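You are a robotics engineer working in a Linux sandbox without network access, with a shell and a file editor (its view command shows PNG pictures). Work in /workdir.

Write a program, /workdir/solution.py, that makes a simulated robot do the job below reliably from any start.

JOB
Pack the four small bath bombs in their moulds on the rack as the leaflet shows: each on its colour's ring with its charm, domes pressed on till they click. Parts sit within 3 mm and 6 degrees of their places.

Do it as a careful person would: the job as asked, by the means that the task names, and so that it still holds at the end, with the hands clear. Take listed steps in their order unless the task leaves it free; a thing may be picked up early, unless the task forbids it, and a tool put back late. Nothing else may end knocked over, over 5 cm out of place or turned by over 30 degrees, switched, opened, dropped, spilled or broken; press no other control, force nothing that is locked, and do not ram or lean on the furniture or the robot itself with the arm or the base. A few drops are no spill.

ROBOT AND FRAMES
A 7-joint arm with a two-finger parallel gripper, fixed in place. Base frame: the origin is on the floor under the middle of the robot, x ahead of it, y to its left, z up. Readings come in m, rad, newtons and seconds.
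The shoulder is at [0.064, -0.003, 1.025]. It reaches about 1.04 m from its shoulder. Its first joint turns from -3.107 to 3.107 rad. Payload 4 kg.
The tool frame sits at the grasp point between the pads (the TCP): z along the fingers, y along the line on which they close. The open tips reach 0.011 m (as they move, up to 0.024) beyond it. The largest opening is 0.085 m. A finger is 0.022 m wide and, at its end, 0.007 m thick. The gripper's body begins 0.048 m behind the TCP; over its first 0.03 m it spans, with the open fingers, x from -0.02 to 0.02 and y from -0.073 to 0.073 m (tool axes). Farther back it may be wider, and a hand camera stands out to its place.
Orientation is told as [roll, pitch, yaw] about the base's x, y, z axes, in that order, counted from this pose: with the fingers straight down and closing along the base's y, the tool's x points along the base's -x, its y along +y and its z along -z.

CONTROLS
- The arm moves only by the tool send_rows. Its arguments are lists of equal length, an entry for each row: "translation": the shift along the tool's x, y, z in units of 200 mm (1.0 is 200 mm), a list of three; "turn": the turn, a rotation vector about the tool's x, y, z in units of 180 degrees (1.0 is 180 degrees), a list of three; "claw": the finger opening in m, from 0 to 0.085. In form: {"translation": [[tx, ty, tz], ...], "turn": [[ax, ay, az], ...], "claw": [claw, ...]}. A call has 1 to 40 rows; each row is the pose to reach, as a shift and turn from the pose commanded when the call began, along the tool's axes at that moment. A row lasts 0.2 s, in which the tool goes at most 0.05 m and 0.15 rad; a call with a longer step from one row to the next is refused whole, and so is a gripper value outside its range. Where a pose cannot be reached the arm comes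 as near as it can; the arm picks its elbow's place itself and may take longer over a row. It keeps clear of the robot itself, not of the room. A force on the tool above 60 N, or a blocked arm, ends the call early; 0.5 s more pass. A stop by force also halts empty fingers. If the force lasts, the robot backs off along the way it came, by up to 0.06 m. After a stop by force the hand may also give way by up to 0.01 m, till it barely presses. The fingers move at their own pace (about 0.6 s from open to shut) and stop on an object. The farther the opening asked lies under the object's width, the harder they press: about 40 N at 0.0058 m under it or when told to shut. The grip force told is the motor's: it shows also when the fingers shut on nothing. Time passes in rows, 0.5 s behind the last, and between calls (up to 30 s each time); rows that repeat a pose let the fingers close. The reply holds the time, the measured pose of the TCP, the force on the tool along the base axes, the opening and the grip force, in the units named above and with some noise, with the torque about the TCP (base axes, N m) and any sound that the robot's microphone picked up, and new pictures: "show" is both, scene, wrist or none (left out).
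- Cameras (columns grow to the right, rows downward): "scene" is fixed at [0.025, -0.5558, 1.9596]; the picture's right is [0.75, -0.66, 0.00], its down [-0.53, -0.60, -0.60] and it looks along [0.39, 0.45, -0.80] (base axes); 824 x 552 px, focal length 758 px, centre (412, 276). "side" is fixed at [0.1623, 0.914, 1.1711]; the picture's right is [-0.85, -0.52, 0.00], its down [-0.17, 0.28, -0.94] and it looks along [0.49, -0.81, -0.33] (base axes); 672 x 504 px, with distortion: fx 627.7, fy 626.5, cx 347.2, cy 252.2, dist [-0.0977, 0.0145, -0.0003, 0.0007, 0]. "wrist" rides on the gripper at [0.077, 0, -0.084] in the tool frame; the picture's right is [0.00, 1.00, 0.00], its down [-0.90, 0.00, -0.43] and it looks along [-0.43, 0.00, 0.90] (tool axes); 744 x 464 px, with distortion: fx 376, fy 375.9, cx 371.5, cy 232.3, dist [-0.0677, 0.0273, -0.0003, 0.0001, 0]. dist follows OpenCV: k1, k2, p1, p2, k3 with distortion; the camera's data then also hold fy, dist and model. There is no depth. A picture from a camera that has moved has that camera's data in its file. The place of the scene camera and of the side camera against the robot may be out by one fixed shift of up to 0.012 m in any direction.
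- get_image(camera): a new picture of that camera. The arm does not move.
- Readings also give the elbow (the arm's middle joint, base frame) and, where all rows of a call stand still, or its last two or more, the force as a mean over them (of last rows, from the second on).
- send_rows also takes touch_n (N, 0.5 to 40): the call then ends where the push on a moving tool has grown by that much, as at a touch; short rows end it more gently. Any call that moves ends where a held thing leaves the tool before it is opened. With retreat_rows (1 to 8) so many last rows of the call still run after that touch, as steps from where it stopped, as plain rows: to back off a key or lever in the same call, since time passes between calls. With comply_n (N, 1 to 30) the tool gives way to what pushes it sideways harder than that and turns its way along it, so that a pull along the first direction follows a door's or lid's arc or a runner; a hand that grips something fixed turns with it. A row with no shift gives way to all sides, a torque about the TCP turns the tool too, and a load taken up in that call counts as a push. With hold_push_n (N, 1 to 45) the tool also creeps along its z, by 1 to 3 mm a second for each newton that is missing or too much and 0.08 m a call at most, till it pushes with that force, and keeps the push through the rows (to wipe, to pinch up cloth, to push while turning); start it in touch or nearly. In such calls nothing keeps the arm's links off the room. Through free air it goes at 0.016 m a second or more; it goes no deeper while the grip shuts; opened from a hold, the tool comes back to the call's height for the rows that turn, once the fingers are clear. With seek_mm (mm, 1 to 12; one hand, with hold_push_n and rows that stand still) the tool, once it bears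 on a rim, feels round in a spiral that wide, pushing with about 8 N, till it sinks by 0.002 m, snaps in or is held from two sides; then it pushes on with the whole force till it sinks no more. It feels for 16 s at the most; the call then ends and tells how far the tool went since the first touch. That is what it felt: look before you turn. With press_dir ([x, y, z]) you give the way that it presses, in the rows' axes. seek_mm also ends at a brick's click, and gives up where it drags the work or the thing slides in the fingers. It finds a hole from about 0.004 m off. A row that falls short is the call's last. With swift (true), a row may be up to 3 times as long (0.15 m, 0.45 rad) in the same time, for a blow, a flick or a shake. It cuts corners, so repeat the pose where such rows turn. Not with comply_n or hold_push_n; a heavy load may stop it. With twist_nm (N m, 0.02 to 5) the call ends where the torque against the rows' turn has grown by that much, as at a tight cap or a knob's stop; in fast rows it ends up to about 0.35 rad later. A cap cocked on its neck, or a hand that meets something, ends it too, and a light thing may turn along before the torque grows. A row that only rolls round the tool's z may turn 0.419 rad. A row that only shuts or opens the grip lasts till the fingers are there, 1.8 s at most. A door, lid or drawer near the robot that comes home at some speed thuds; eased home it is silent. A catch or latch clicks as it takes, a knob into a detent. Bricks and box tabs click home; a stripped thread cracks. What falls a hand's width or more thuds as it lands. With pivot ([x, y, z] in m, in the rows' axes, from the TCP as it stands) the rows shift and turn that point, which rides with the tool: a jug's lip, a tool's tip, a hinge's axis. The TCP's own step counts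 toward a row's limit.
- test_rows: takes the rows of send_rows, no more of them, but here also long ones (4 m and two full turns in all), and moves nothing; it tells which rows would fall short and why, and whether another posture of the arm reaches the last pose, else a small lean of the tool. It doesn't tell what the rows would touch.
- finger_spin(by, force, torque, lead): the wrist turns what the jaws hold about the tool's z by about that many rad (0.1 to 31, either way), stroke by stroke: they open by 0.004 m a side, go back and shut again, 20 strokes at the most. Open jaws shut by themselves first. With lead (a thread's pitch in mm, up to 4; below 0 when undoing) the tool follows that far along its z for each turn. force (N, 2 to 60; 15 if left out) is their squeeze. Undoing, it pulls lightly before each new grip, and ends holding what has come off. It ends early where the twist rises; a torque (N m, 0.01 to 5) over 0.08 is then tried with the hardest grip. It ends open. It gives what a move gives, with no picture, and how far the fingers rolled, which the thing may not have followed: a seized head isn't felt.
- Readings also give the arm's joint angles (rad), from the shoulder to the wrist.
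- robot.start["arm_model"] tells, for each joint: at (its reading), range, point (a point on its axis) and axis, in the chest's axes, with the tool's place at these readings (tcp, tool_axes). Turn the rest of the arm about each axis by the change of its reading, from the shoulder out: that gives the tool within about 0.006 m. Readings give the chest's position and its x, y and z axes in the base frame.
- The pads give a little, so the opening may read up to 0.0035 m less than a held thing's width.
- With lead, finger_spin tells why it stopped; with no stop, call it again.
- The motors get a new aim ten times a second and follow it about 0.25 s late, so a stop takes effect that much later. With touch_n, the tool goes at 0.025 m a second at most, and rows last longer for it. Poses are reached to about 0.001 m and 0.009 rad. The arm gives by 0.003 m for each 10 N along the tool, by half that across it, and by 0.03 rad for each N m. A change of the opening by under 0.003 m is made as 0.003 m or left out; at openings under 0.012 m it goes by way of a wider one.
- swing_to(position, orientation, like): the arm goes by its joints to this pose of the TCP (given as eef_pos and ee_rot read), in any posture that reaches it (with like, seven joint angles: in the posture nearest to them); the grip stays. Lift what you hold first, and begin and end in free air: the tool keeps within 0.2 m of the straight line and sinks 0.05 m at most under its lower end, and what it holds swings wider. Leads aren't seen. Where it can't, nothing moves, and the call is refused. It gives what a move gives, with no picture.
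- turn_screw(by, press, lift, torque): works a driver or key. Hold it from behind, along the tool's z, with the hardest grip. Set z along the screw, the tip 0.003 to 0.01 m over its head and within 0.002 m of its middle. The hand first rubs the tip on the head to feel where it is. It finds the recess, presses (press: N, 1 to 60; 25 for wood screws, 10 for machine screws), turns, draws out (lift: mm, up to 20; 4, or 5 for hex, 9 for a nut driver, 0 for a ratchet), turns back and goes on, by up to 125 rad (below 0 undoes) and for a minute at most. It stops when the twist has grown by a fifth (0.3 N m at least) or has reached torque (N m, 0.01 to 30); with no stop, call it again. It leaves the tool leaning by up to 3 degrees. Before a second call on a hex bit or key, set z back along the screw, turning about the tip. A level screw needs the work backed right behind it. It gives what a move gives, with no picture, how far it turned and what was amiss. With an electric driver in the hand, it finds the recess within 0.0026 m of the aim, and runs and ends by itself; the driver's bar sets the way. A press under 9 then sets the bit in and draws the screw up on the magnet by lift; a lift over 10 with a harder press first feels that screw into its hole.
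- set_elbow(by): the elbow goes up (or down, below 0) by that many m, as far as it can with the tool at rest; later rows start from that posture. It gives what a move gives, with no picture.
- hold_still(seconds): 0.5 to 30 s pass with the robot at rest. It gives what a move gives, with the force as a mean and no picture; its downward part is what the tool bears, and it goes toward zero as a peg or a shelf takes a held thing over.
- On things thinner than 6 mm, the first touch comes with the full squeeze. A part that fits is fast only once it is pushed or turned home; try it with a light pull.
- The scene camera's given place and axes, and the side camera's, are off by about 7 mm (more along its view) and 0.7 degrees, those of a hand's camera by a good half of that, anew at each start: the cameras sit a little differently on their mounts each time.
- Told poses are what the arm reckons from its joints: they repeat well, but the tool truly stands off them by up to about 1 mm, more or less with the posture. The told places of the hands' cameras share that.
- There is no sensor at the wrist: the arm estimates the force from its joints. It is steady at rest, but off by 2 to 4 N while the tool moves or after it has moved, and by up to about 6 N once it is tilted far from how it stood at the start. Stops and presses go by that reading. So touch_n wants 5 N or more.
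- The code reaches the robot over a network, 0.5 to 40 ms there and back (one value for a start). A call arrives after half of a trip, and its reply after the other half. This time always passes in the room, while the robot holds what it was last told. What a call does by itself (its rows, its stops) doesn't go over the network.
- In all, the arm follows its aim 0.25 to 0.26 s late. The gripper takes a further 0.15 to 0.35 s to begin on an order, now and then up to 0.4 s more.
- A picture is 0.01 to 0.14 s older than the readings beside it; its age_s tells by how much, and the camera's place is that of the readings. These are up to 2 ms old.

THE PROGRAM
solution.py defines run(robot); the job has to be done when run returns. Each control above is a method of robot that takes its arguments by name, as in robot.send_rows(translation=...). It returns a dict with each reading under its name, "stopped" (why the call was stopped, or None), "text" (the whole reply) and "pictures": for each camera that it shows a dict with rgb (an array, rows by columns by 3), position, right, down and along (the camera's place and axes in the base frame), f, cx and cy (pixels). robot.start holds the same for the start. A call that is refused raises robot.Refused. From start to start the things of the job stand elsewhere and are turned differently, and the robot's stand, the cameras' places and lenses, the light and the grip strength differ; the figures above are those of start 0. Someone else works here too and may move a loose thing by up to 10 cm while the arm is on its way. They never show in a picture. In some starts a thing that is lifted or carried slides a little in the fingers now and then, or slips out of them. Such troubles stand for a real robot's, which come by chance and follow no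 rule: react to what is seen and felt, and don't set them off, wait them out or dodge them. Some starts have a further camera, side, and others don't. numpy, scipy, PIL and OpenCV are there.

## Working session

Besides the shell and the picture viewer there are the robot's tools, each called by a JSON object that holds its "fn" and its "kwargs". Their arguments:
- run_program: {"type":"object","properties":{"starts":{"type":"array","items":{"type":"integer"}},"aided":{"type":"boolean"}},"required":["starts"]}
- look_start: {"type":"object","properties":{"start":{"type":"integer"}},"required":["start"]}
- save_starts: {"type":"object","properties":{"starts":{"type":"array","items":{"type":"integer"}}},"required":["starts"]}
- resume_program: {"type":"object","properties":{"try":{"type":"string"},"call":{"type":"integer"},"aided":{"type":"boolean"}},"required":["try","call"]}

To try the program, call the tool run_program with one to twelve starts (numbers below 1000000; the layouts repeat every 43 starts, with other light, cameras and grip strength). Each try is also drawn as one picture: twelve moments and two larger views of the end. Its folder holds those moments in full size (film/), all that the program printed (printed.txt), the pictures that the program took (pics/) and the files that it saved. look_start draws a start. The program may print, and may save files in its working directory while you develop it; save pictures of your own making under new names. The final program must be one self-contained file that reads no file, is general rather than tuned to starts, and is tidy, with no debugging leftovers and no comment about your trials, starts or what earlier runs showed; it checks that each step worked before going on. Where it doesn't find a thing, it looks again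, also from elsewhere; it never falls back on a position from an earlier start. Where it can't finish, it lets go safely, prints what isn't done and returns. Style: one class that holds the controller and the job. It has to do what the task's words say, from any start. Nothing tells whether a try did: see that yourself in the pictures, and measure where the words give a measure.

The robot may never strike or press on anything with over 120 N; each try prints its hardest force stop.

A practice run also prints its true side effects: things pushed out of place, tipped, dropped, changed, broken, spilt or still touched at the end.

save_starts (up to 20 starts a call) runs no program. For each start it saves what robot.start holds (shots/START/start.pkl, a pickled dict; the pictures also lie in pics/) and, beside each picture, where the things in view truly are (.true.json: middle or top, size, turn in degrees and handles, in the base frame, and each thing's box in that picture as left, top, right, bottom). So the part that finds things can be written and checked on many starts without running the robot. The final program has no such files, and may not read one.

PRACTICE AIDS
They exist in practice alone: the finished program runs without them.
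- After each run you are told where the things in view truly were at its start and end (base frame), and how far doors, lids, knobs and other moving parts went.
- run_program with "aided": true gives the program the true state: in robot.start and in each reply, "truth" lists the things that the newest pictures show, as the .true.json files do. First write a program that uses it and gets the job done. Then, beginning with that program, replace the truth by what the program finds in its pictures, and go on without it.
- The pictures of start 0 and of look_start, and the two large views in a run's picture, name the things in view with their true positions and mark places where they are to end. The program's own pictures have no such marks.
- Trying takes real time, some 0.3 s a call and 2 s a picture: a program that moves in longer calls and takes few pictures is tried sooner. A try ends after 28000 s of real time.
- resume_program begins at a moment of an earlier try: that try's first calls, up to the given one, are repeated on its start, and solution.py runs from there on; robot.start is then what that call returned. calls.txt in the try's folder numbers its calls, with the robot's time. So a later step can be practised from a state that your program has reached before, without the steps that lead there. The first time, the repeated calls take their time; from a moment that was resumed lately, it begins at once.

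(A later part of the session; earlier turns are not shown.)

View /workdir/tmp/a.png

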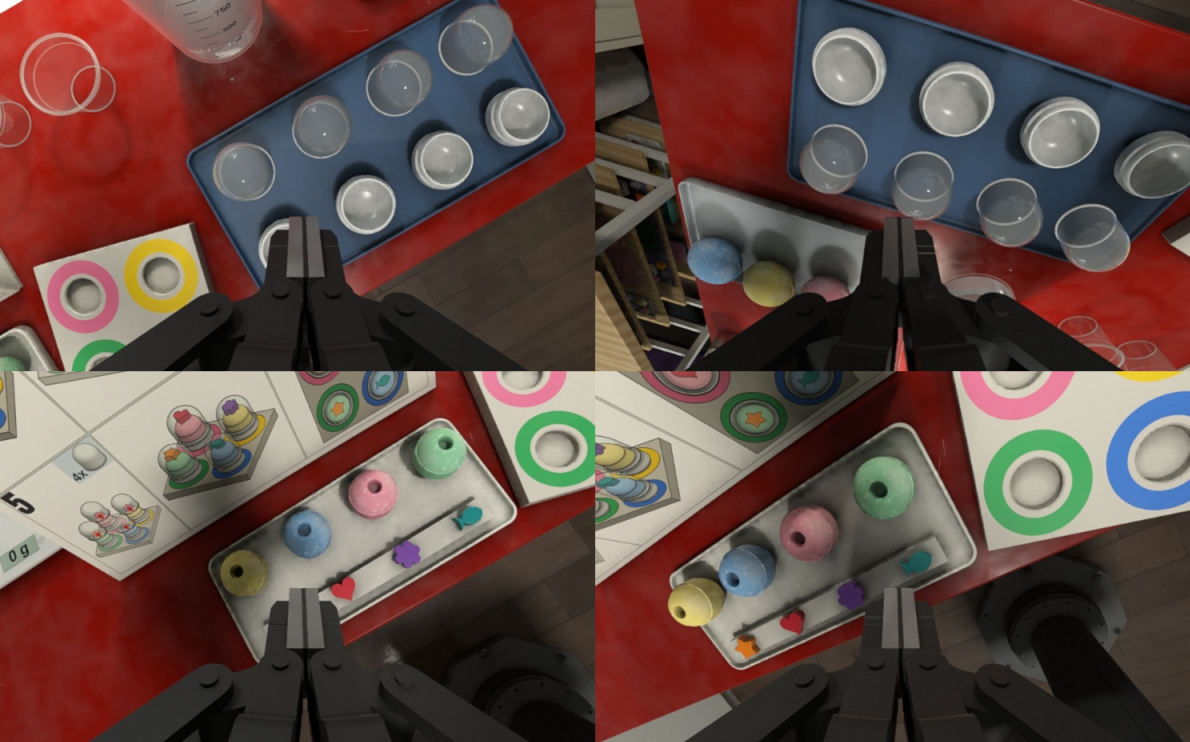

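```bash
cd /workdir && wc -l src/*.py && cat src/0_head.py src/1_motion.py
```

```text
  175 src/0_head.py
  192 src/1_motion.py
  225 src/2_vision.py
  264 src/3_parts.py
  164 src/4_plan.py
  383 src/5_job.py
 1403 total
"""Packs the four small bath bombs: cups, balls, charms, then domes pressed till they click.

Everything is found with the wrist camera. Lengths are in metres, in the base frame. A pose is a
record with a place p and axes R; a part's z axis points up when it sits as the leaflet shows.
"""
from types import SimpleNamespace as Record

import cv2
import numpy as np
from scipy.ndimage import map_coordinates
from scipy.spatial.transform import Rotation

MM = 0.001
DEG = np.pi / 180
UP = np.array([0.0, 0.0, 1.0])

# The robot.
FINGERS_DOWN = np.diag([-1.0, 1.0, -1.0])
SHOULDER = np.array([0.06, 0.0, 1.025])
UPPER_ARM, FOREARM, HAND = 0.4207, 0.3144, 0.3095
CAMERA_AT = np.array([0.0769, 0.0, -0.0846])
CAMERA_AXES = np.array([[0.0, -0.903, -0.43], [1.0, 0.0, 0.0], [0.0, -0.43, 0.903]])
OPEN, SQUEEZE, RELEASE, SPARES = 85 * MM, 5.5 * MM, 9 * MM, (14 * MM, 7 * MM)
TOUCH_N, PRESS_N = 7.0, 42.0

# The hand as balls (x, y, z, radius) in the tool frame. A finger's y counts from its pad, its z from its tip.
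FINGER = np.array([(x, side * y, z, radius) for side in (-1, 1) for x, y, z, radius in
                   [(x, y, 0, 0) for x in (-11, -5.5, 0, 5.5, 11) for y in (0.01, 3.5, 7)]
                   + [(x, y, z, 0) for x in (-11, 11) for y in (0.01, 7) for z in (-6, -13, -22)]
                   + [(0, 10, -34, 13), (0, 17, -52, 17)]]) * MM
BULK = np.array([(0, y, -66, 26) for y in (-53, -20, 20, 53)] + [(0, 0, -100, 47), (85, 0, -97, 30)]
                + [(55, y, -160, 32) for y in (-25, 25)] + [(-45, 0, -120, 28)]
                + [(0, 0, z, 55) for z in (-150, -200, -255, -310)]) * MM

# The leaflet: each colour's charm, and its ring's place on the rack.
CHARMS = {"pink": "heart", "yellow": "flower", "green": "star", "blue": "fish"}
STAGES = ("cup", "ball", "charm", "dome")
STEPS = [(stage, colour) for stage in STAGES for colour in CHARMS]
PLACE_TOLERANCE, TURN_TOLERANCE, ATTEMPTS = 3 * MM, 6 * DEG, 10
RINGS = {colour: 43 * MM * np.array([x, y, 0.0]) for colour, x, y in
         (("pink", -1, 1), ("yellow", 1, 1), ("green", -1, -1), ("blue", 1, -1))}

# The things: sizes, and heights of the parts' middles over the rack's face when seated.
RACK_HEIGHT, RACK_HALF, RING_OUTER, RING_INNER = 18 * MM, 86 * MM, 38.4 * MM, 24.6 * MM
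TRAY_FLOOR, TRAY_RIM, TRAY_HALF, TRAY_CORNER = 4 * MM, 10 * MM, np.array([66, 150.5]) * MM, 16 * MM
STRIP_TOP, STRIP_AT, STRIP_HALF = 16 * MM, -40 * MM, np.array([12, 124]) * MM
PANEL_HEIGHT, PANEL_SCALE, LEAFLET_LEAN = 60 * MM, 0.6, 30 * DEG
LEAFLET_MIDDLE, LEAFLET_HALF = np.array([-126, 90]) * MM, np.array([212, 158]) * MM
BALL_RADIUS, HOLE_RADIUS, CUP_LIP = 23 * MM, 6.25 * MM, 25.3 * MM
BALL_PROFILE = (np.array([-90, -65, -42, -25, 0, 15, 50, 70, 90]) * DEG,
                np.array([23, 24, 24.1, 23.5, 23, 24, 24.8, 24.2, 23]) * MM)
PLATE, PEG_LENGTH, PEG_RADIUS = 8 * MM, 8 * MM, 4.5 * MM
RIMS = {"cup": (24.5 * MM, 13.4 * MM), "dome": (28 * MM, -23.3 * MM)}
HALF_HEIGHT = {"cup": 14 * MM, "ball": 23 * MM, "charm": 8 * MM, "dome": 25 * MM}
RADIUS = {"cup": 28.5 * MM, "ball": 23 * MM, "charm": 13 * MM, "dome": 29 * MM}
OUTER_CIRCLES = {"cup": ((17, -14), (28.5, -3), (28.5, 7), (25.3, 14)),
                 "ball": ((8, -23), (18, -16), (23, -7), (23, 7), (18, 17), (8, 23)),
                 "dome": ((29, -25), (29, -4), (25, 10.5), (14.5, 21), (0, 25))}
GRIP_BAND = {"cup": (-3 * MM, 7 * MM), "ball": (-6 * MM, 4 * MM), "charm": (0, PLATE), "dome": (-20 * MM, -4 * MM)}
SEAT_HEIGHT = {"cup": 7 * MM, "ball": 24 * MM, "charm": 48 * MM, "dome": 41 * MM}
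SYMMETRY = {"heart": 1, "flower": 6, "star": 5, "fish": 1}

# How far off a guess may be, in place and turn: coarse, close, shifted on its floor, slid in the hand (tool frame).
LOOSE = [10 * MM] * 3 + [0.2] * 3
NEAR = [3 * MM] * 3 + [0.1] * 3
SHIFTED = [4 * MM, 4 * MM, 0.4 * MM, 0.02, 0.02, 0.1]
IN_HAND = [0.4 * MM, 0.3 * MM, 2.5 * MM, 0.01, 0.08, 0.06]
RIM_IN_HAND = [0.02 * MM, 0.02 * MM, 2.5 * MM, 0.001, 0.005, 0.001]

# Colours under white light: hue and its tolerance in degrees, least and most saturation.
COLOURS = {
    "pink ring": (-26, 14, 0.25, 0.70), "yellow ring": (51, 12, 0.45, 1.2),
    "green ring": (141, 20, 0.42, 1.2), "blue ring": (219, 12, 0.55, 1.2),
    "pink ball": (-20, 18, 0.17, 0.52), "yellow ball": (52, 15, 0.19, 0.60),
    "green ball": (143, 25, 0.15, 0.46), "blue ball": (211, 14, 0.22, 0.56),
    "heart": (-10, 9, 0.47, 1.2), "flower": (270, 25, 0.27, 1.2),
    "star": (27, 12, 0.45, 1.2), "fish": (185, 15, 0.24, 1.2),
}


def unit(v):
    return v / (np.linalg.norm(v, axis=-1, keepdims=True) + 1e-12)


def wrap(angle, period=2 * np.pi):
    return (angle + period / 2) % period - period / 2


def ramp(value, zero, one):
    return np.clip((value - zero) / (one - zero), 0, 1)


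def rot(vector):
    """Rotation matrices of rotation vectors."""
    vector = np.asarray(vector, float)
    return Rotation.from_rotvec(vector.reshape(-1, 3)).as_matrix().reshape(vector.shape + (3,))


def rotvec(R):
    return Rotation.from_matrix(R).as_rotvec()


def lean_to(axis):
    """Rotation vectors that take the vertical to these axes by the shortest way."""
    hinge = np.cross(UP, axis + [1e-9, 0, 0])
    return unit(hinge) * np.arccos(np.clip(axis[..., 2:], -1, 1))


def tilt(R):
    return np.arccos(np.clip(R[..., 2, 2], -1, 1))


def heading(R):
    """The turn about the vertical that is left of R once its lean is taken out."""
    return np.arctan2(R[..., 1, 0] - R[..., 0, 1], R[..., 0, 0] + R[..., 1, 1])


def pose(p, R=np.eye(3)):
    return Record(p=np.array(p, float), R=R)


def nudged(base, change):
    """A pose shifted by change[:3] and turned about its place by change[3:6]."""
    return pose(base.p + change[:3], rot(change[3:6]) @ base.R)


def placed(base, points):
    return points @ base.R.T + base.p


def joined(base, local):
    """A pose that is given in the frame of another."""
    return pose(placed(base, local.p), base.R @ local.R)


def inverse(base):
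    return pose(-base.p @ base.R, base.R.T)


def circle(radius, z=0.0, count=48):
    angle = np.linspace(0, 2 * np.pi, count, endpoint=False)
    return np.c_[radius * np.cos(angle), radius * np.sin(angle), np.full(count, z)]


def combinations(*values):
    """Every combination of the values, a row for each."""
    return np.stack(np.meshgrid(*values, indexing="ij"), -1).reshape(-1, len(values)).astype(float)


def sample(image, pixels):
    """Interpolated values of a picture at these pixels; zero outside it."""
    flat = pixels.reshape(-1, 2).astype(np.float32)
    rows = np.resize(flat, (len(flat) // 1000 + 1, min(len(flat), 1000), 2))
    values = cv2.remap(image, rows, None, cv2.INTER_LINEAR).reshape((-1,) + image.shape[2:])
    return values[:len(flat)].reshape(pixels.shape[:-1] + image.shape[2:])


def corner_gap(side, end):
    """Signed distance to a prism, from the signed distances to its side and to its end."""
    return np.hypot(np.maximum(side, 0), np.maximum(end, 0)) + np.minimum(np.maximum(side, end), 0)


def solve(residual, x, spread, steps=3):
    """Robust least squares. Residuals come in units of their noise; x is drawn to 0 with this spread."""
    for _ in range(steps):
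        r = residual(x)
        slope = np.stack([(residual(x + d) - r) / 1e-5 for d in np.eye(len(x)) * 1e-5])
        weighted = slope / (1 + r * r)
        x = x - np.linalg.solve(weighted @ slope.T + np.diag(spread ** -2.0), weighted @ r + x / spread ** 2)
    return x


class BathBombPacker:
    """The controller and the job."""

    def __init__(self, robot):
        self.robot = robot
        self.mount = np.zeros(6)            # how the wrist camera sits off its told pose
        self.white = np.full(3, 190.0)      # what white looks like to it
        self.table = SHOULDER[2] - 0.28     # only aims the first look; measured on the rack
        self.rack = self.tray = self.leaflet = None
        self.parts, self.keep_outs, self.models, self.offsets = [], [], {}, []
        self.held, self.clicks, self.packed = None, 0, {}
        self.absorb(robot.start)
        self.claw = min(self.width, OPEN)

    # ------------------------------------------------------------------ the arm

    def absorb(self, reply):
        """Take in a reply's readings. The tool's place is kept in step with the camera's."""
        R = Rotation.from_euler("xyz", reply["ee_rot"]).as_matrix() @ FINGERS_DOWN
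        self.picture = (reply.get("pictures") or {}).get("wrist")
        if self.picture is not None:
            self.offsets.append(self.picture["position"] - (reply["eef_pos"] + R @ CAMERA_AT))
        self.tool = pose(reply["eef_pos"] + np.mean(self.offsets or [0 * UP], 0), R)
        self.width, self.grip, self.force = reply["width"], reply["grasp_force"], np.array(reply["ft_force"])
        self.stopped = reply.get("stopped")
        heard = [line for line in reply.get("text", "").splitlines() if line.startswith("heard")]
        self.clicks += any("snap" in line or "click" in line for line in heard)

    @staticmethod
    def tip(width):
        """How far the fingertips reach beyond the TCP at this opening."""
        return np.sqrt(0.0575 ** 2 - (width / 2 - 0.0055) ** 2) - 0.033

    @staticmethod
    def posture(p, R):
        """The elbow-up joint angles for tool poses, and how far the wrist is from the shoulder."""
        x, y, z = np.moveaxis(p - HAND * R[..., 2] - SHOULDER, -1, 0)
        reach, q1 = np.sqrt(x * x + y * y + z * z), np.arctan2(y, x)
        q4 = np.arccos(np.clip((reach ** 2 - UPPER_ARM ** 2 - FOREARM ** 2) / (2 * UPPER_ARM * FOREARM), -1, 1))
        q2 = np.arctan2(np.hypot(x, y), z) - np.arctan2(FOREARM * np.sin(q4), UPPER_ARM + FOREARM * np.cos(q4))
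        out = np.stack([np.cos(q1), np.sin(q1), 0 * q1], -1)
        across = np.cross(UP, out)
        forearm = out * np.sin(q2 + q4)[..., None] + UP * np.cos(q2 + q4)[..., None]
        in_tool = (forearm[..., None] * R).sum(-2)
        q5 = -np.arctan2((across * R[..., 2]).sum(-1), (np.cross(across, forearm) * R[..., 2]).sum(-1))
        q6, q7 = np.arccos(np.clip(in_tool[..., 2], -1, 1)), np.arctan2(in_tool[..., 1], in_tool[..., 0])
        return np.stack([q1, q2, 0 * q1, q4, q5, q6, q7], -1), reach

    def slack(self, p, R):
        """How far tool poses are from the arm's limits: 0 at a limit, 1 and more where it moves freely."""
        q, reach = self.posture(p, R)
        return np.min([(0.732 - reach) / 0.035, (reach - 0.265) / 0.05, (1.9 - abs(q[..., 4])) / 0.6,
                       (2.06 - q[..., 5]) / 0.2, (q[..., 5] - 0.25) / 0.4, (3.05 - abs(q[..., 6])) / 0.4], 0)

    def wrist_travel(self, p, R, start=None):
        """How far the last joint has to turn to reach tool poses."""
        start = self.posture(self.tool.p, self.tool.R)[0][6] if start is None else start
        return abs(self.posture(p, R)[0][..., 6] - start)

    @staticmethod
    def line(start, goal, step, long_way=False):
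        """Places and axes of the rows of a straight move; the turn about the vertical may go the long way round."""
        first, last = start.R @ FINGERS_DOWN, goal.R @ FINGERS_DOWN
        lean, relean = lean_to(first[:, 2]), lean_to(last[:, 2]) - lean_to(first[:, 2])
        turn = wrap(heading(last) - heading(first))
        turn -= long_way * np.copysign(2 * np.pi, turn)
        count = int(max(np.linalg.norm(goal.p - start.p) / step, (abs(turn) + np.linalg.norm(relean)) / 0.135)) + 1
        share = np.arange(1, count + 1)[:, None] / count
        return (start.p + (goal.p - start.p) * share,
                rot(lean + relean * share) @ rot(UP * (heading(first) + turn * share)) @ FINGERS_DOWN)

    def follow(self, places, turns, **options):
        """Send rows through these poses, with the options on the last call. False if the arm was stopped."""
        places, turns = np.concatenate([places, places[-1:]]), np.concatenate([turns, turns[-1:]])
        for k in range(0, len(places), 40):
            p, R = places[k:k + 40], turns[k:k + 40]
            if k and not self.is_at(pose(places[k - 1], turns[k - 1])):
                break
            self.absorb(self.robot.send_rows(
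                translation=((p - self.tool.p) @ self.tool.R / 0.2).tolist(),
                turn=(rotvec(self.tool.R.T @ R) / np.pi).tolist(), claw=[float(self.claw)] * len(p),
                **(options if k + 40 >= len(places) else {})))
            if self.stopped:
                return False
        return True

    def is_at(self, goal):
        return np.linalg.norm(self.tool.p - goal.p) < 5 * MM and np.linalg.norm(rotvec(self.tool.R.T @ goal.R)) < 0.04

    def move(self, goal, step=0.02, **options):
        return self.follow(*self.line(self.tool, goal, step), **options)

    def rise(self, height):
        return self.move(pose(self.tool.p + UP * height, self.tool.R))

    def set_claw(self, opening):
        self.claw = np.clip(opening, 0, OPEN)
        self.follow(np.tile(self.tool.p, (2, 1)), np.tile(self.tool.R, (2, 1, 1)))

    def route(self, goal, opening):
        """The rows of the lowest way to a pose that keeps clear of things and within the arm's limits."""
        start, obstacles, best = self.tool, self.obstacles(), None
        for lift, back, long_way in sorted(combinations([0, 0.02, 0.045, 0.08, 0.12, 0.18, 0.26], [0, 0.06, 0.13], [0, 1]).tolist(),
                                           key=lambda way: way[0] + way[1]):
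            z = min(start.p[2], goal.p[2]) + lift
            corners = [pose([end.p[0] - shift, end.p[1], max(end.p[2], z)], end.R)
                       for end, shift in ((start, 0), (start, back), (goal, back), (goal, 0))]
            legs = [self.line(a, b, 0.035, long_way and k == 2)
                    for k, (a, b) in enumerate(zip([start] + corners, corners + [goal]))]
            places, turns = (np.concatenate(rows) for rows in zip(*legs))
            if abs(np.diff(self.posture(places, turns)[0][:, 6])).max() > 2:
                continue
            level = slice(len(legs[0][0]) - 1, -len(legs[4][0]))
            gap = self.hand_gap(places[level], turns[level], opening, obstacles, 0.01).min()
            if self.held is not None:
                load = places[level, None] + self.held.points @ np.swapaxes(turns[level], 1, 2)
                gap = min(gap, self.gap(load, obstacles).min())
            fault = max(0.01 - gap, 0) / 0.01 + 3 * max(0.35 - self.slack(places, turns).min(), 0)
            if best is None or fault < best[0] - 0.05:
                best = fault, places, turns
            if fault < 0.05:
                break
        return best[1:] if best else self.line(start, goal, 0.035)

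    def travel(self, goal, opening=None, **options):
        """Go to a pose in free air. False if the arm was stopped or did not get there."""
        self.claw = self.claw if opening is None else min(opening, OPEN)
        for _ in range(2):
            if not self.follow(*self.route(goal, max(self.claw, self.width)), **options):
                return False
            if self.is_at(goal):
                return True
            self.go_home()
        return False

    def go_home(self):
        """Rise clear of everything and take up the elbow-up posture over the table."""
        home = pose([0.5, 0.0, SHOULDER[2] + 0.075], rot(UP * -25 * DEG) @ rot([0, 15 * DEG, 0]) @ FINGERS_DOWN)
        self.rise(np.clip(home.p[2] - self.tool.p[2], 0, 0.08))
        self.move(pose([min(self.tool.p[0], home.p[0]), self.tool.p[1], home.p[2]], self.tool.R), 0.035)
        self.absorb(self.robot.swing_to(
            position=home.p.tolist(), orientation=Rotation.from_matrix(home.R @ FINGERS_DOWN).as_euler("xyz").tolist(),
            like=self.posture(home.p, home.R)[0].tolist()))

    # ------------------------------------------------------------------ keeping clear

    def block(self, at, half, height, corner=0.0, rounded=0.0):
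        """An obstacle that stands on the table: a box, its upright edges or all its edges rounded."""
        return Record(p=np.append(at.p[:2], self.table), R=at.R, corner=corner, rounded=rounded,
                      half=np.append(np.subtract(half, corner + rounded) * np.ones(2), height - rounded))

    def obstacles(self, without=None):
        found = [self.block(pose(SHOULDER), 5.0, 0.0)]
        if self.rack:
            found.append(self.block(self.rack, RACK_HALF, RACK_HEIGHT))
        if self.tray:
            found.append(self.block(self.tray, TRAY_HALF, TRAY_FLOOR))
            found.append(self.block(pose(placed(self.tray, np.array([STRIP_AT, 0, 0])), self.tray.R), STRIP_HALF, STRIP_TOP))
            for side in circle(1.0, count=4).round():
                wall = pose(placed(self.tray, side * np.append(TRAY_HALF - 2.5 * MM, 0)), self.tray.R)
                found.append(self.block(wall, np.where(side[:2], 3 * MM, TRAY_HALF), TRAY_RIM + 0.5 * MM))
        if self.leaflet:
            found.append(Record(p=placed(self.leaflet, np.append(LEAFLET_MIDDLE, -0.15)), R=self.leaflet.R,
                                half=np.append(LEAFLET_HALF, 0.15), corner=0.0, rounded=3 * MM))
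        for part in self.parts:
            if part is not without and (self.held is None or part is not self.held.part):
                kind = self.kind(part.name)
                radius = RADIUS[kind]
                top = part.p[2] - self.table + (HALF_HEIGHT[kind] if tilt(part.R) < 0.2 else max(radius, HALF_HEIGHT[kind]))
                rounded = {"ball": 0.7 * radius, "dome": radius}.get(kind, 0.0) * (tilt(part.R) < 0.2)
                if kind == "cup" and tilt(part.R) < 0.2:
                    found.append(self.block(pose(part.p), CUP_LIP, top, CUP_LIP))
                    top -= HALF_HEIGHT[kind] - GRIP_BAND[kind][1]
                found.append(self.block(pose(part.p), radius, top, radius - rounded, rounded))
        return found

    @staticmethod
    def gap(points, obstacles, radii=0.0):
        """Signed distances of points, or of balls round them, from the nearest obstacle."""
        least = np.full(points.shape[:-1], 1.0)
        for thing in obstacles:
            beyond = abs((points - thing.p) @ thing.R) - thing.half
            side = corner_gap(beyond[..., 0], beyond[..., 1]) - thing.corner
            least = np.minimum(least, corner_gap(side, beyond[..., 2]) - thing.rounded)
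        return least - radii

    def hand_gap(self, places, turns, opening, obstacles, allowance=0.0):
        """How clear the hand is of the obstacles at each pose; the arm's bulk is let off by the allowance."""
        opening = np.broadcast_to(opening, len(places))[:, None]
        fingers = np.stack(np.broadcast_arrays(
            FINGER[:, 0], FINGER[:, 1] + np.sign(FINGER[:, 1]) * opening / 2, FINGER[:, 2] + self.tip(opening)), -1)
        points = np.concatenate([fingers, np.broadcast_to(BULK[:, :3], (len(places), len(BULK), 3))], 1)
        return self.gap(places[:, None] + points @ np.swapaxes(turns, 1, 2), obstacles,
                        np.append(FINGER[:, 3], BULK[:, 3] - allowance / 2)).min(1)
```

```bash
cd /workdir && cat src/2_vision.py
```

```text
    # ------------------------------------------------------------------ pictures

    def develop(self, picture):
        """Turn a wrist picture into a shot: the image, its camera, and where the fingers hide it."""
        u, _, vt = np.linalg.svd(np.array([picture["right"], picture["down"], picture["along"]]).T)
        shot = Record(raw=picture["rgb"], told=pose(picture["position"], u @ vt), maps={},
                      focal=np.array([picture["f"], picture.get("fy", picture["f"])]),
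                      centre=np.array([picture["cx"], picture["cy"]]),
                      lens=np.array(picture.get("dist", np.zeros(5)), float))
        shot.eye = self.mounted(shot, self.mount)
        along = shot.eye.R[:, 2]
        shot.middle = shot.eye.p + along * (self.table - shot.eye.p[2]) / min(along[2], -0.3)
        shot.free = np.zeros(shot.raw.shape[:2], np.float32)
        shot.free[4:-4, 4:-4] = 1
        half, tip = self.width / 2, self.tip(self.width)
        for side in (-1, 1):
            pad = combinations([-0.012, 0.012], [half - 0.001, half + 0.009], [tip + 0.001, tip - 0.05])
            link = combinations([-0.02, 0.02], [half + 0.004, half + 0.02], [tip - 0.03, tip - 0.07])
            knuckle = combinations([-0.02, 0.02], [0.08], [-0.04, -0.06])
            for corners in (pad, np.vstack([link, knuckle])):
                pixels = self.project(shot, placed(self.tool, corners * [1, side, 1]))
                cv2.fillConvexPoly(shot.free, cv2.convexHull(pixels.round().astype(np.int32)), 0)
        return shot

    @staticmethod
    def mounted(shot, mount):
        """The camera's pose, corrected by how it sits on its mount."""
        return pose(placed(shot.told, mount[:3]), shot.told.R @ rot(mount[3:6]))

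    @staticmethod
    def project(shot, points, eye=None):
        eye = eye or shot.eye
        local = (points - eye.p) @ eye.R
        flat = np.clip(local[..., :2] / np.maximum(local[..., 2:], 1e-3), -2, 2)
        r2 = (flat * flat).sum(-1, keepdims=True)
        return shot.centre + shot.focal * flat * (1 + r2 * (shot.lens[0] + r2 * shot.lens[1]))

    @staticmethod
    def rays(shot, pixels):
        flat = bent = (pixels - shot.centre) / shot.focal
        for _ in range(5):
            r2 = (flat * flat).sum(-1, keepdims=True)
            flat = bent / (1 + r2 * (shot.lens[0] + r2 * shot.lens[1]))
        return unit(np.concatenate([flat, np.ones_like(r2)], -1)) @ shot.eye.R.T

    def feature(self, shot, name):
        """A map of the picture: a colour's likelihood, a ring's chroma, paleness, brightness or bright lines."""
        if name in shot.maps:
            return shot.maps[name]
        if name == "rgb":
            result = cv2.GaussianBlur(shot.raw / self.white.astype(np.float32), (0, 0), 0.9)
        elif name == "hsv":
            result = cv2.cvtColor(self.feature(shot, "rgb"), cv2.COLOR_RGB2HSV)
        elif name == "contrast":
            result = np.log(self.feature(shot, "rgb") + 0.1)
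        elif name == "dark":
            result = -self.feature(shot, "contrast").mean(2)
        elif name == "pale":
            result = self.feature(shot, "contrast").min(2)
        elif name == "lines":
            tops = cv2.morphologyEx(self.feature(shot, "pale"), cv2.MORPH_TOPHAT, np.ones((7, 7)))
            result = cv2.GaussianBlur(ramp(tops, 0.03, 0.15), (0, 0), 1.0)
        elif name in RINGS:
            rgb = self.feature(shot, "rgb")
            pure = cv2.cvtColor(np.float32([[[COLOURS[name + " ring"][0] % 360, 1, 1]]]), cv2.COLOR_HSV2RGB)[0, 0]
            result = rgb @ unit(pure - pure.mean()) / (cv2.blur(rgb.max(2), (25, 25)) + 0.05)
        else:
            result = self.likeness(self.feature(shot, "hsv"), *COLOURS[name])
        shot.maps[name] = result.astype(np.float32)
        return shot.maps[name]

    @staticmethod
    def likeness(hsv, hue, tolerance, least, most):
        h, s, v = cv2.split(hsv)
        return (ramp(abs(wrap(h - hue, 360)), tolerance + 3, tolerance - 3) * ramp(v, 0.04, 0.1)
                * ramp(s, least - 0.07, least + 0.07) * ramp(s, most + 0.07, most - 0.07))

    def vote(self, shot, name, spots, points):
        """For a template of points put at each spot: the feature's mean there, and the share in view."""
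        pixels = self.project(shot, spots[:, None] + points)
        free = sample(shot.free, pixels)
        return (sample(self.feature(shot, name), pixels) * free).sum(1) / (free.sum(1) + 1e-6), free.mean(1)

    def trace(self, shot, reach, loop, name, mark, shown=True):
        """Look across a closed curve, within reach pixels, for a feature's ridge, outward fall or any edge."""
        pixels = self.project(shot, loop)
        along = np.roll(pixels, -1, 0) - np.roll(pixels, 1, 0)
        normal = unit(along[:, ::-1] * [1, -1])
        zoom = max(0.17 / np.linalg.norm(loop[0] - shot.eye.p), 1.0)
        normal *= zoom * np.sign((normal * (pixels - pixels.mean(0))).sum())
        offsets = np.arange(-reach - 3, reach + 3.1, 0.5)
        across = pixels[:, None] + offsets[:, None] * normal[:, None]
        profile = sample(self.feature(shot, name), across)
        if mark == "ridge":
            answer = 2.5 * (profile[:, 6:-6] - np.maximum(profile[:, :-12], profile[:, 12:]))
        elif mark == "fall":
            answer = profile[:, 3:-9] - profile[:, 9:-3]
        else:
            answer = np.linalg.norm(profile[:, 3:-9] - profile[:, 9:-3], axis=2)
        offsets = offsets[6:-6]
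        best = offsets[(answer * (1 - 0.5 * (offsets / reach) ** 2)).argmax(1)]
        answer = answer * (abs(offsets - best[:, None]) <= 2.5)
        strength = answer.max(1)
        weight = np.maximum(answer - strength[:, None] / 2, 1e-9)
        shift = weight @ offsets / weight.sum(1)
        free = shown & (sample(shot.free, across).min(1) > 0.5)
        return Record(pixels=pixels + shift[:, None] * normal, normal=normal / zoom ** 2, free=free,
                      strength=strength, found=free & (strength > 0.07))

    def fit_curves(self, shots, curves, spread, reaches, start=0.0, eye=lambda shot, x: shot.eye):
        """Fit a model's curves to the shots; curves(x, shot) lists (loop, feature, mark).

        Gives the change x of the model, and the share of the curves in view that the pictures bear out.
        """
        def misses(x):
            loops = [(shot, curve[0]) for shot in shots for curve in curves(x, shot)]
            return np.concatenate([((self.project(shot, loop, eye(shot, x)) - t.pixels) * t.normal).sum(1)[t.found]
                                   for (shot, loop), t in zip(loops, traces)])

        x = np.zeros(len(spread)) + start
        for reach in reaches:
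            traces = [self.trace(Record(**{**vars(shot), "eye": eye(shot, x)}), reach, *curve)
                      for shot in shots for curve in curves(x, shot)]
            x = solve(lambda y: misses(y) / max(0.7, reach / 4), x, np.asarray(spread))
        free = np.concatenate([t.free for t in traces])
        return x, (abs(misses(x)) < 1.0).sum() / max(free.sum(), 0.4 * len(free))

    # ------------------------------------------------------------------ rack, tray and leaflet

    def spot_rack(self, shot, heights):
        """Search a picture for the four rings lying level at one of these heights."""
        step, best = 4 * MM, Record(score=0.45, pose=None)
        for z in heights:
            span = np.arange(-0.3, 0.3, step)
            spots = combinations(shot.middle[0] + span, shot.middle[1] + span, [z])
            maps = {}
            for colour in RINGS:
                ring = self.vote(shot, colour + " ring", spots, circle(34 * MM, count=12))[0]
                beyond = self.vote(shot, colour + " ring", spots, circle(43 * MM, count=12))[0]
                maps[colour] = (ring - beyond).reshape(len(span), -1).astype(np.float32)
            for yaw in np.arange(0, 360, 3) * DEG:
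                R, total = rot(UP * yaw), 0
                for colour, votes in maps.items():
                    dx, dy, _ = R @ RINGS[colour] / step
                    total = total + cv2.warpAffine(votes, np.array([[1, 0, -dy], [0, 1, -dx]]), votes.shape) / 4
                if total.max() > best.score:
                    best = Record(score=total.max(), pose=pose(spots[total.argmax()], R))
        return best.pose

    @staticmethod
    def ring_curves(rack, scale=1.0):
        return [(placed(rack, (circle(RING_OUTER) + at) * scale), colour, "fall") for colour, at in RINGS.items()]

    def fit_rack(self, shot, guess, height_spread=1e-6):
        x, support = self.fit_curves([shot], lambda x, _: self.ring_curves(nudged(guess, x)),
                                     [0.02, 0.02, height_spread, 1e-6, 1e-6, 0.2], (8, 4, 3))
        return nudged(guess, x), support

    def fit_mount(self, shots, rack, height_spread):
        """Find how the camera sits on its mount from several pictures of the rings."""
        x, support = self.fit_curves(shots, lambda x, _: self.ring_curves(nudged(rack, x)),
                                     [0.02, 0.02, height_spread, 1e-5, 1e-5, 0.2] + [0.006] * 3 + [0.01] * 3,
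                                     (16, 12, 8, 4, 3), eye=lambda shot, x: self.mounted(shot, self.mount + x[6:]))
        self.mount = self.mount + x[6:]
        for shot in shots:
            shot.eye = self.mounted(shot, self.mount)
        return nudged(rack, x), support

    def balance_white(self, shot, rack):
        pixels = self.project(shot, placed(rack, np.vstack([circle(5 * MM), circle(12 * MM)])))
        self.white = np.median(sample(shot.raw, pixels), 0)
        shot.maps.clear()

    @staticmethod
    def tray_outline(margin=0.0):
        edge = circle(1.0, count=160)[:, :2] * TRAY_HALF
        edge = edge / abs(edge / TRAY_HALF).max(1, keepdims=True)
        core = np.clip(edge, TRAY_CORNER - TRAY_HALF, TRAY_HALF - TRAY_CORNER)
        return np.c_[core + unit(edge - core) * (TRAY_CORNER + margin), np.zeros(len(edge))]

    def fit_tray(self, shot, guess):
        x, support = self.fit_curves(
            [shot], lambda x, _: [(placed(nudged(guess, x), self.tray_outline()), "pale", "fall")],
            [0.01, 0.01, 1e-5, 1e-5, 1e-5, 0.1], (10, 5, 3))
        return nudged(guess, x) if support > 0.4 else None

    def spot_tray(self, shot):
        """Search a picture for the white tray that holds the balls and charms."""
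        spots = self.floor_spots(shot.middle, 0.2, 8 * MM, [self.table + TRAY_RIM])
        inner, outer = self.tray_outline(-7 * MM)[::5], self.tray_outline(7 * MM)[::5]
        best = Record(score=0.5, pose=None)
        for yaw in np.arange(-30, 31, 3) * DEG:
            R = rot(UP * yaw)
            inside, share = self.vote(shot, "pale", spots, inner @ R.T)
            score = (inside - self.vote(shot, "pale", spots, outer @ R.T)[0]) * np.minimum(share / 0.8, 1)
            if score.max() > best.score:
                best = Record(score=score.max(), pose=pose(spots[score.argmax()], R))
        return best.pose and self.fit_tray(shot, best.pose)

    def spot_leaflet(self, shot):
        """Search a picture for the leaflet's panel of four rings; its z axis points out of the face."""
        R = rot(UP * -90 * DEG) @ rot([90 * DEG - LEAFLET_LEAN, 0, 0])
        spots = self.floor_spots(shot.middle, 0.35, 4 * MM, [self.table + PANEL_HEIGHT])
        score = 0
        for colour, at in RINGS.items():
            points = (circle(34 * MM, count=10) + at) * PANEL_SCALE @ R.T
            score = score + np.prod(self.vote(shot, colour + " ring", spots, points), 0) ** 0.5 / 4
        guess = pose(spots[score.argmax()], R)
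        x, support = self.fit_curves([shot], lambda x, _: self.ring_curves(nudged(guess, x), PANEL_SCALE),
                                     [0.02, 0.02, 1e-5, 1e-5, 1e-5, 0.2], (6, 4, 3))
        return nudged(guess, x) if score.max() > 0.55 and support > 0.6 else None

    def behind_leaflet(self, shot, spots):
        if self.leaflet is None:
            return np.zeros(len(spots), bool)
        eye, local = (shot.eye.p - self.leaflet.p) @ self.leaflet.R, (spots - self.leaflet.p) @ self.leaflet.R
        on_face = eye + (local - eye) * eye[2] / (eye[2] - local[:, 2:])
        return (local[:, 2] < 0) & (abs(on_face[:, :2] - LEAFLET_MIDDLE) < LEAFLET_HALF).all(1)

    @staticmethod
    def floor_spots(middle, radius, step, heights):
        span = np.arange(-radius, radius, step)
        spots = combinations(span, span, heights)
        return spots[np.hypot(spots[:, 0], spots[:, 1]) < radius] + middle * [1, 1, 0]
```

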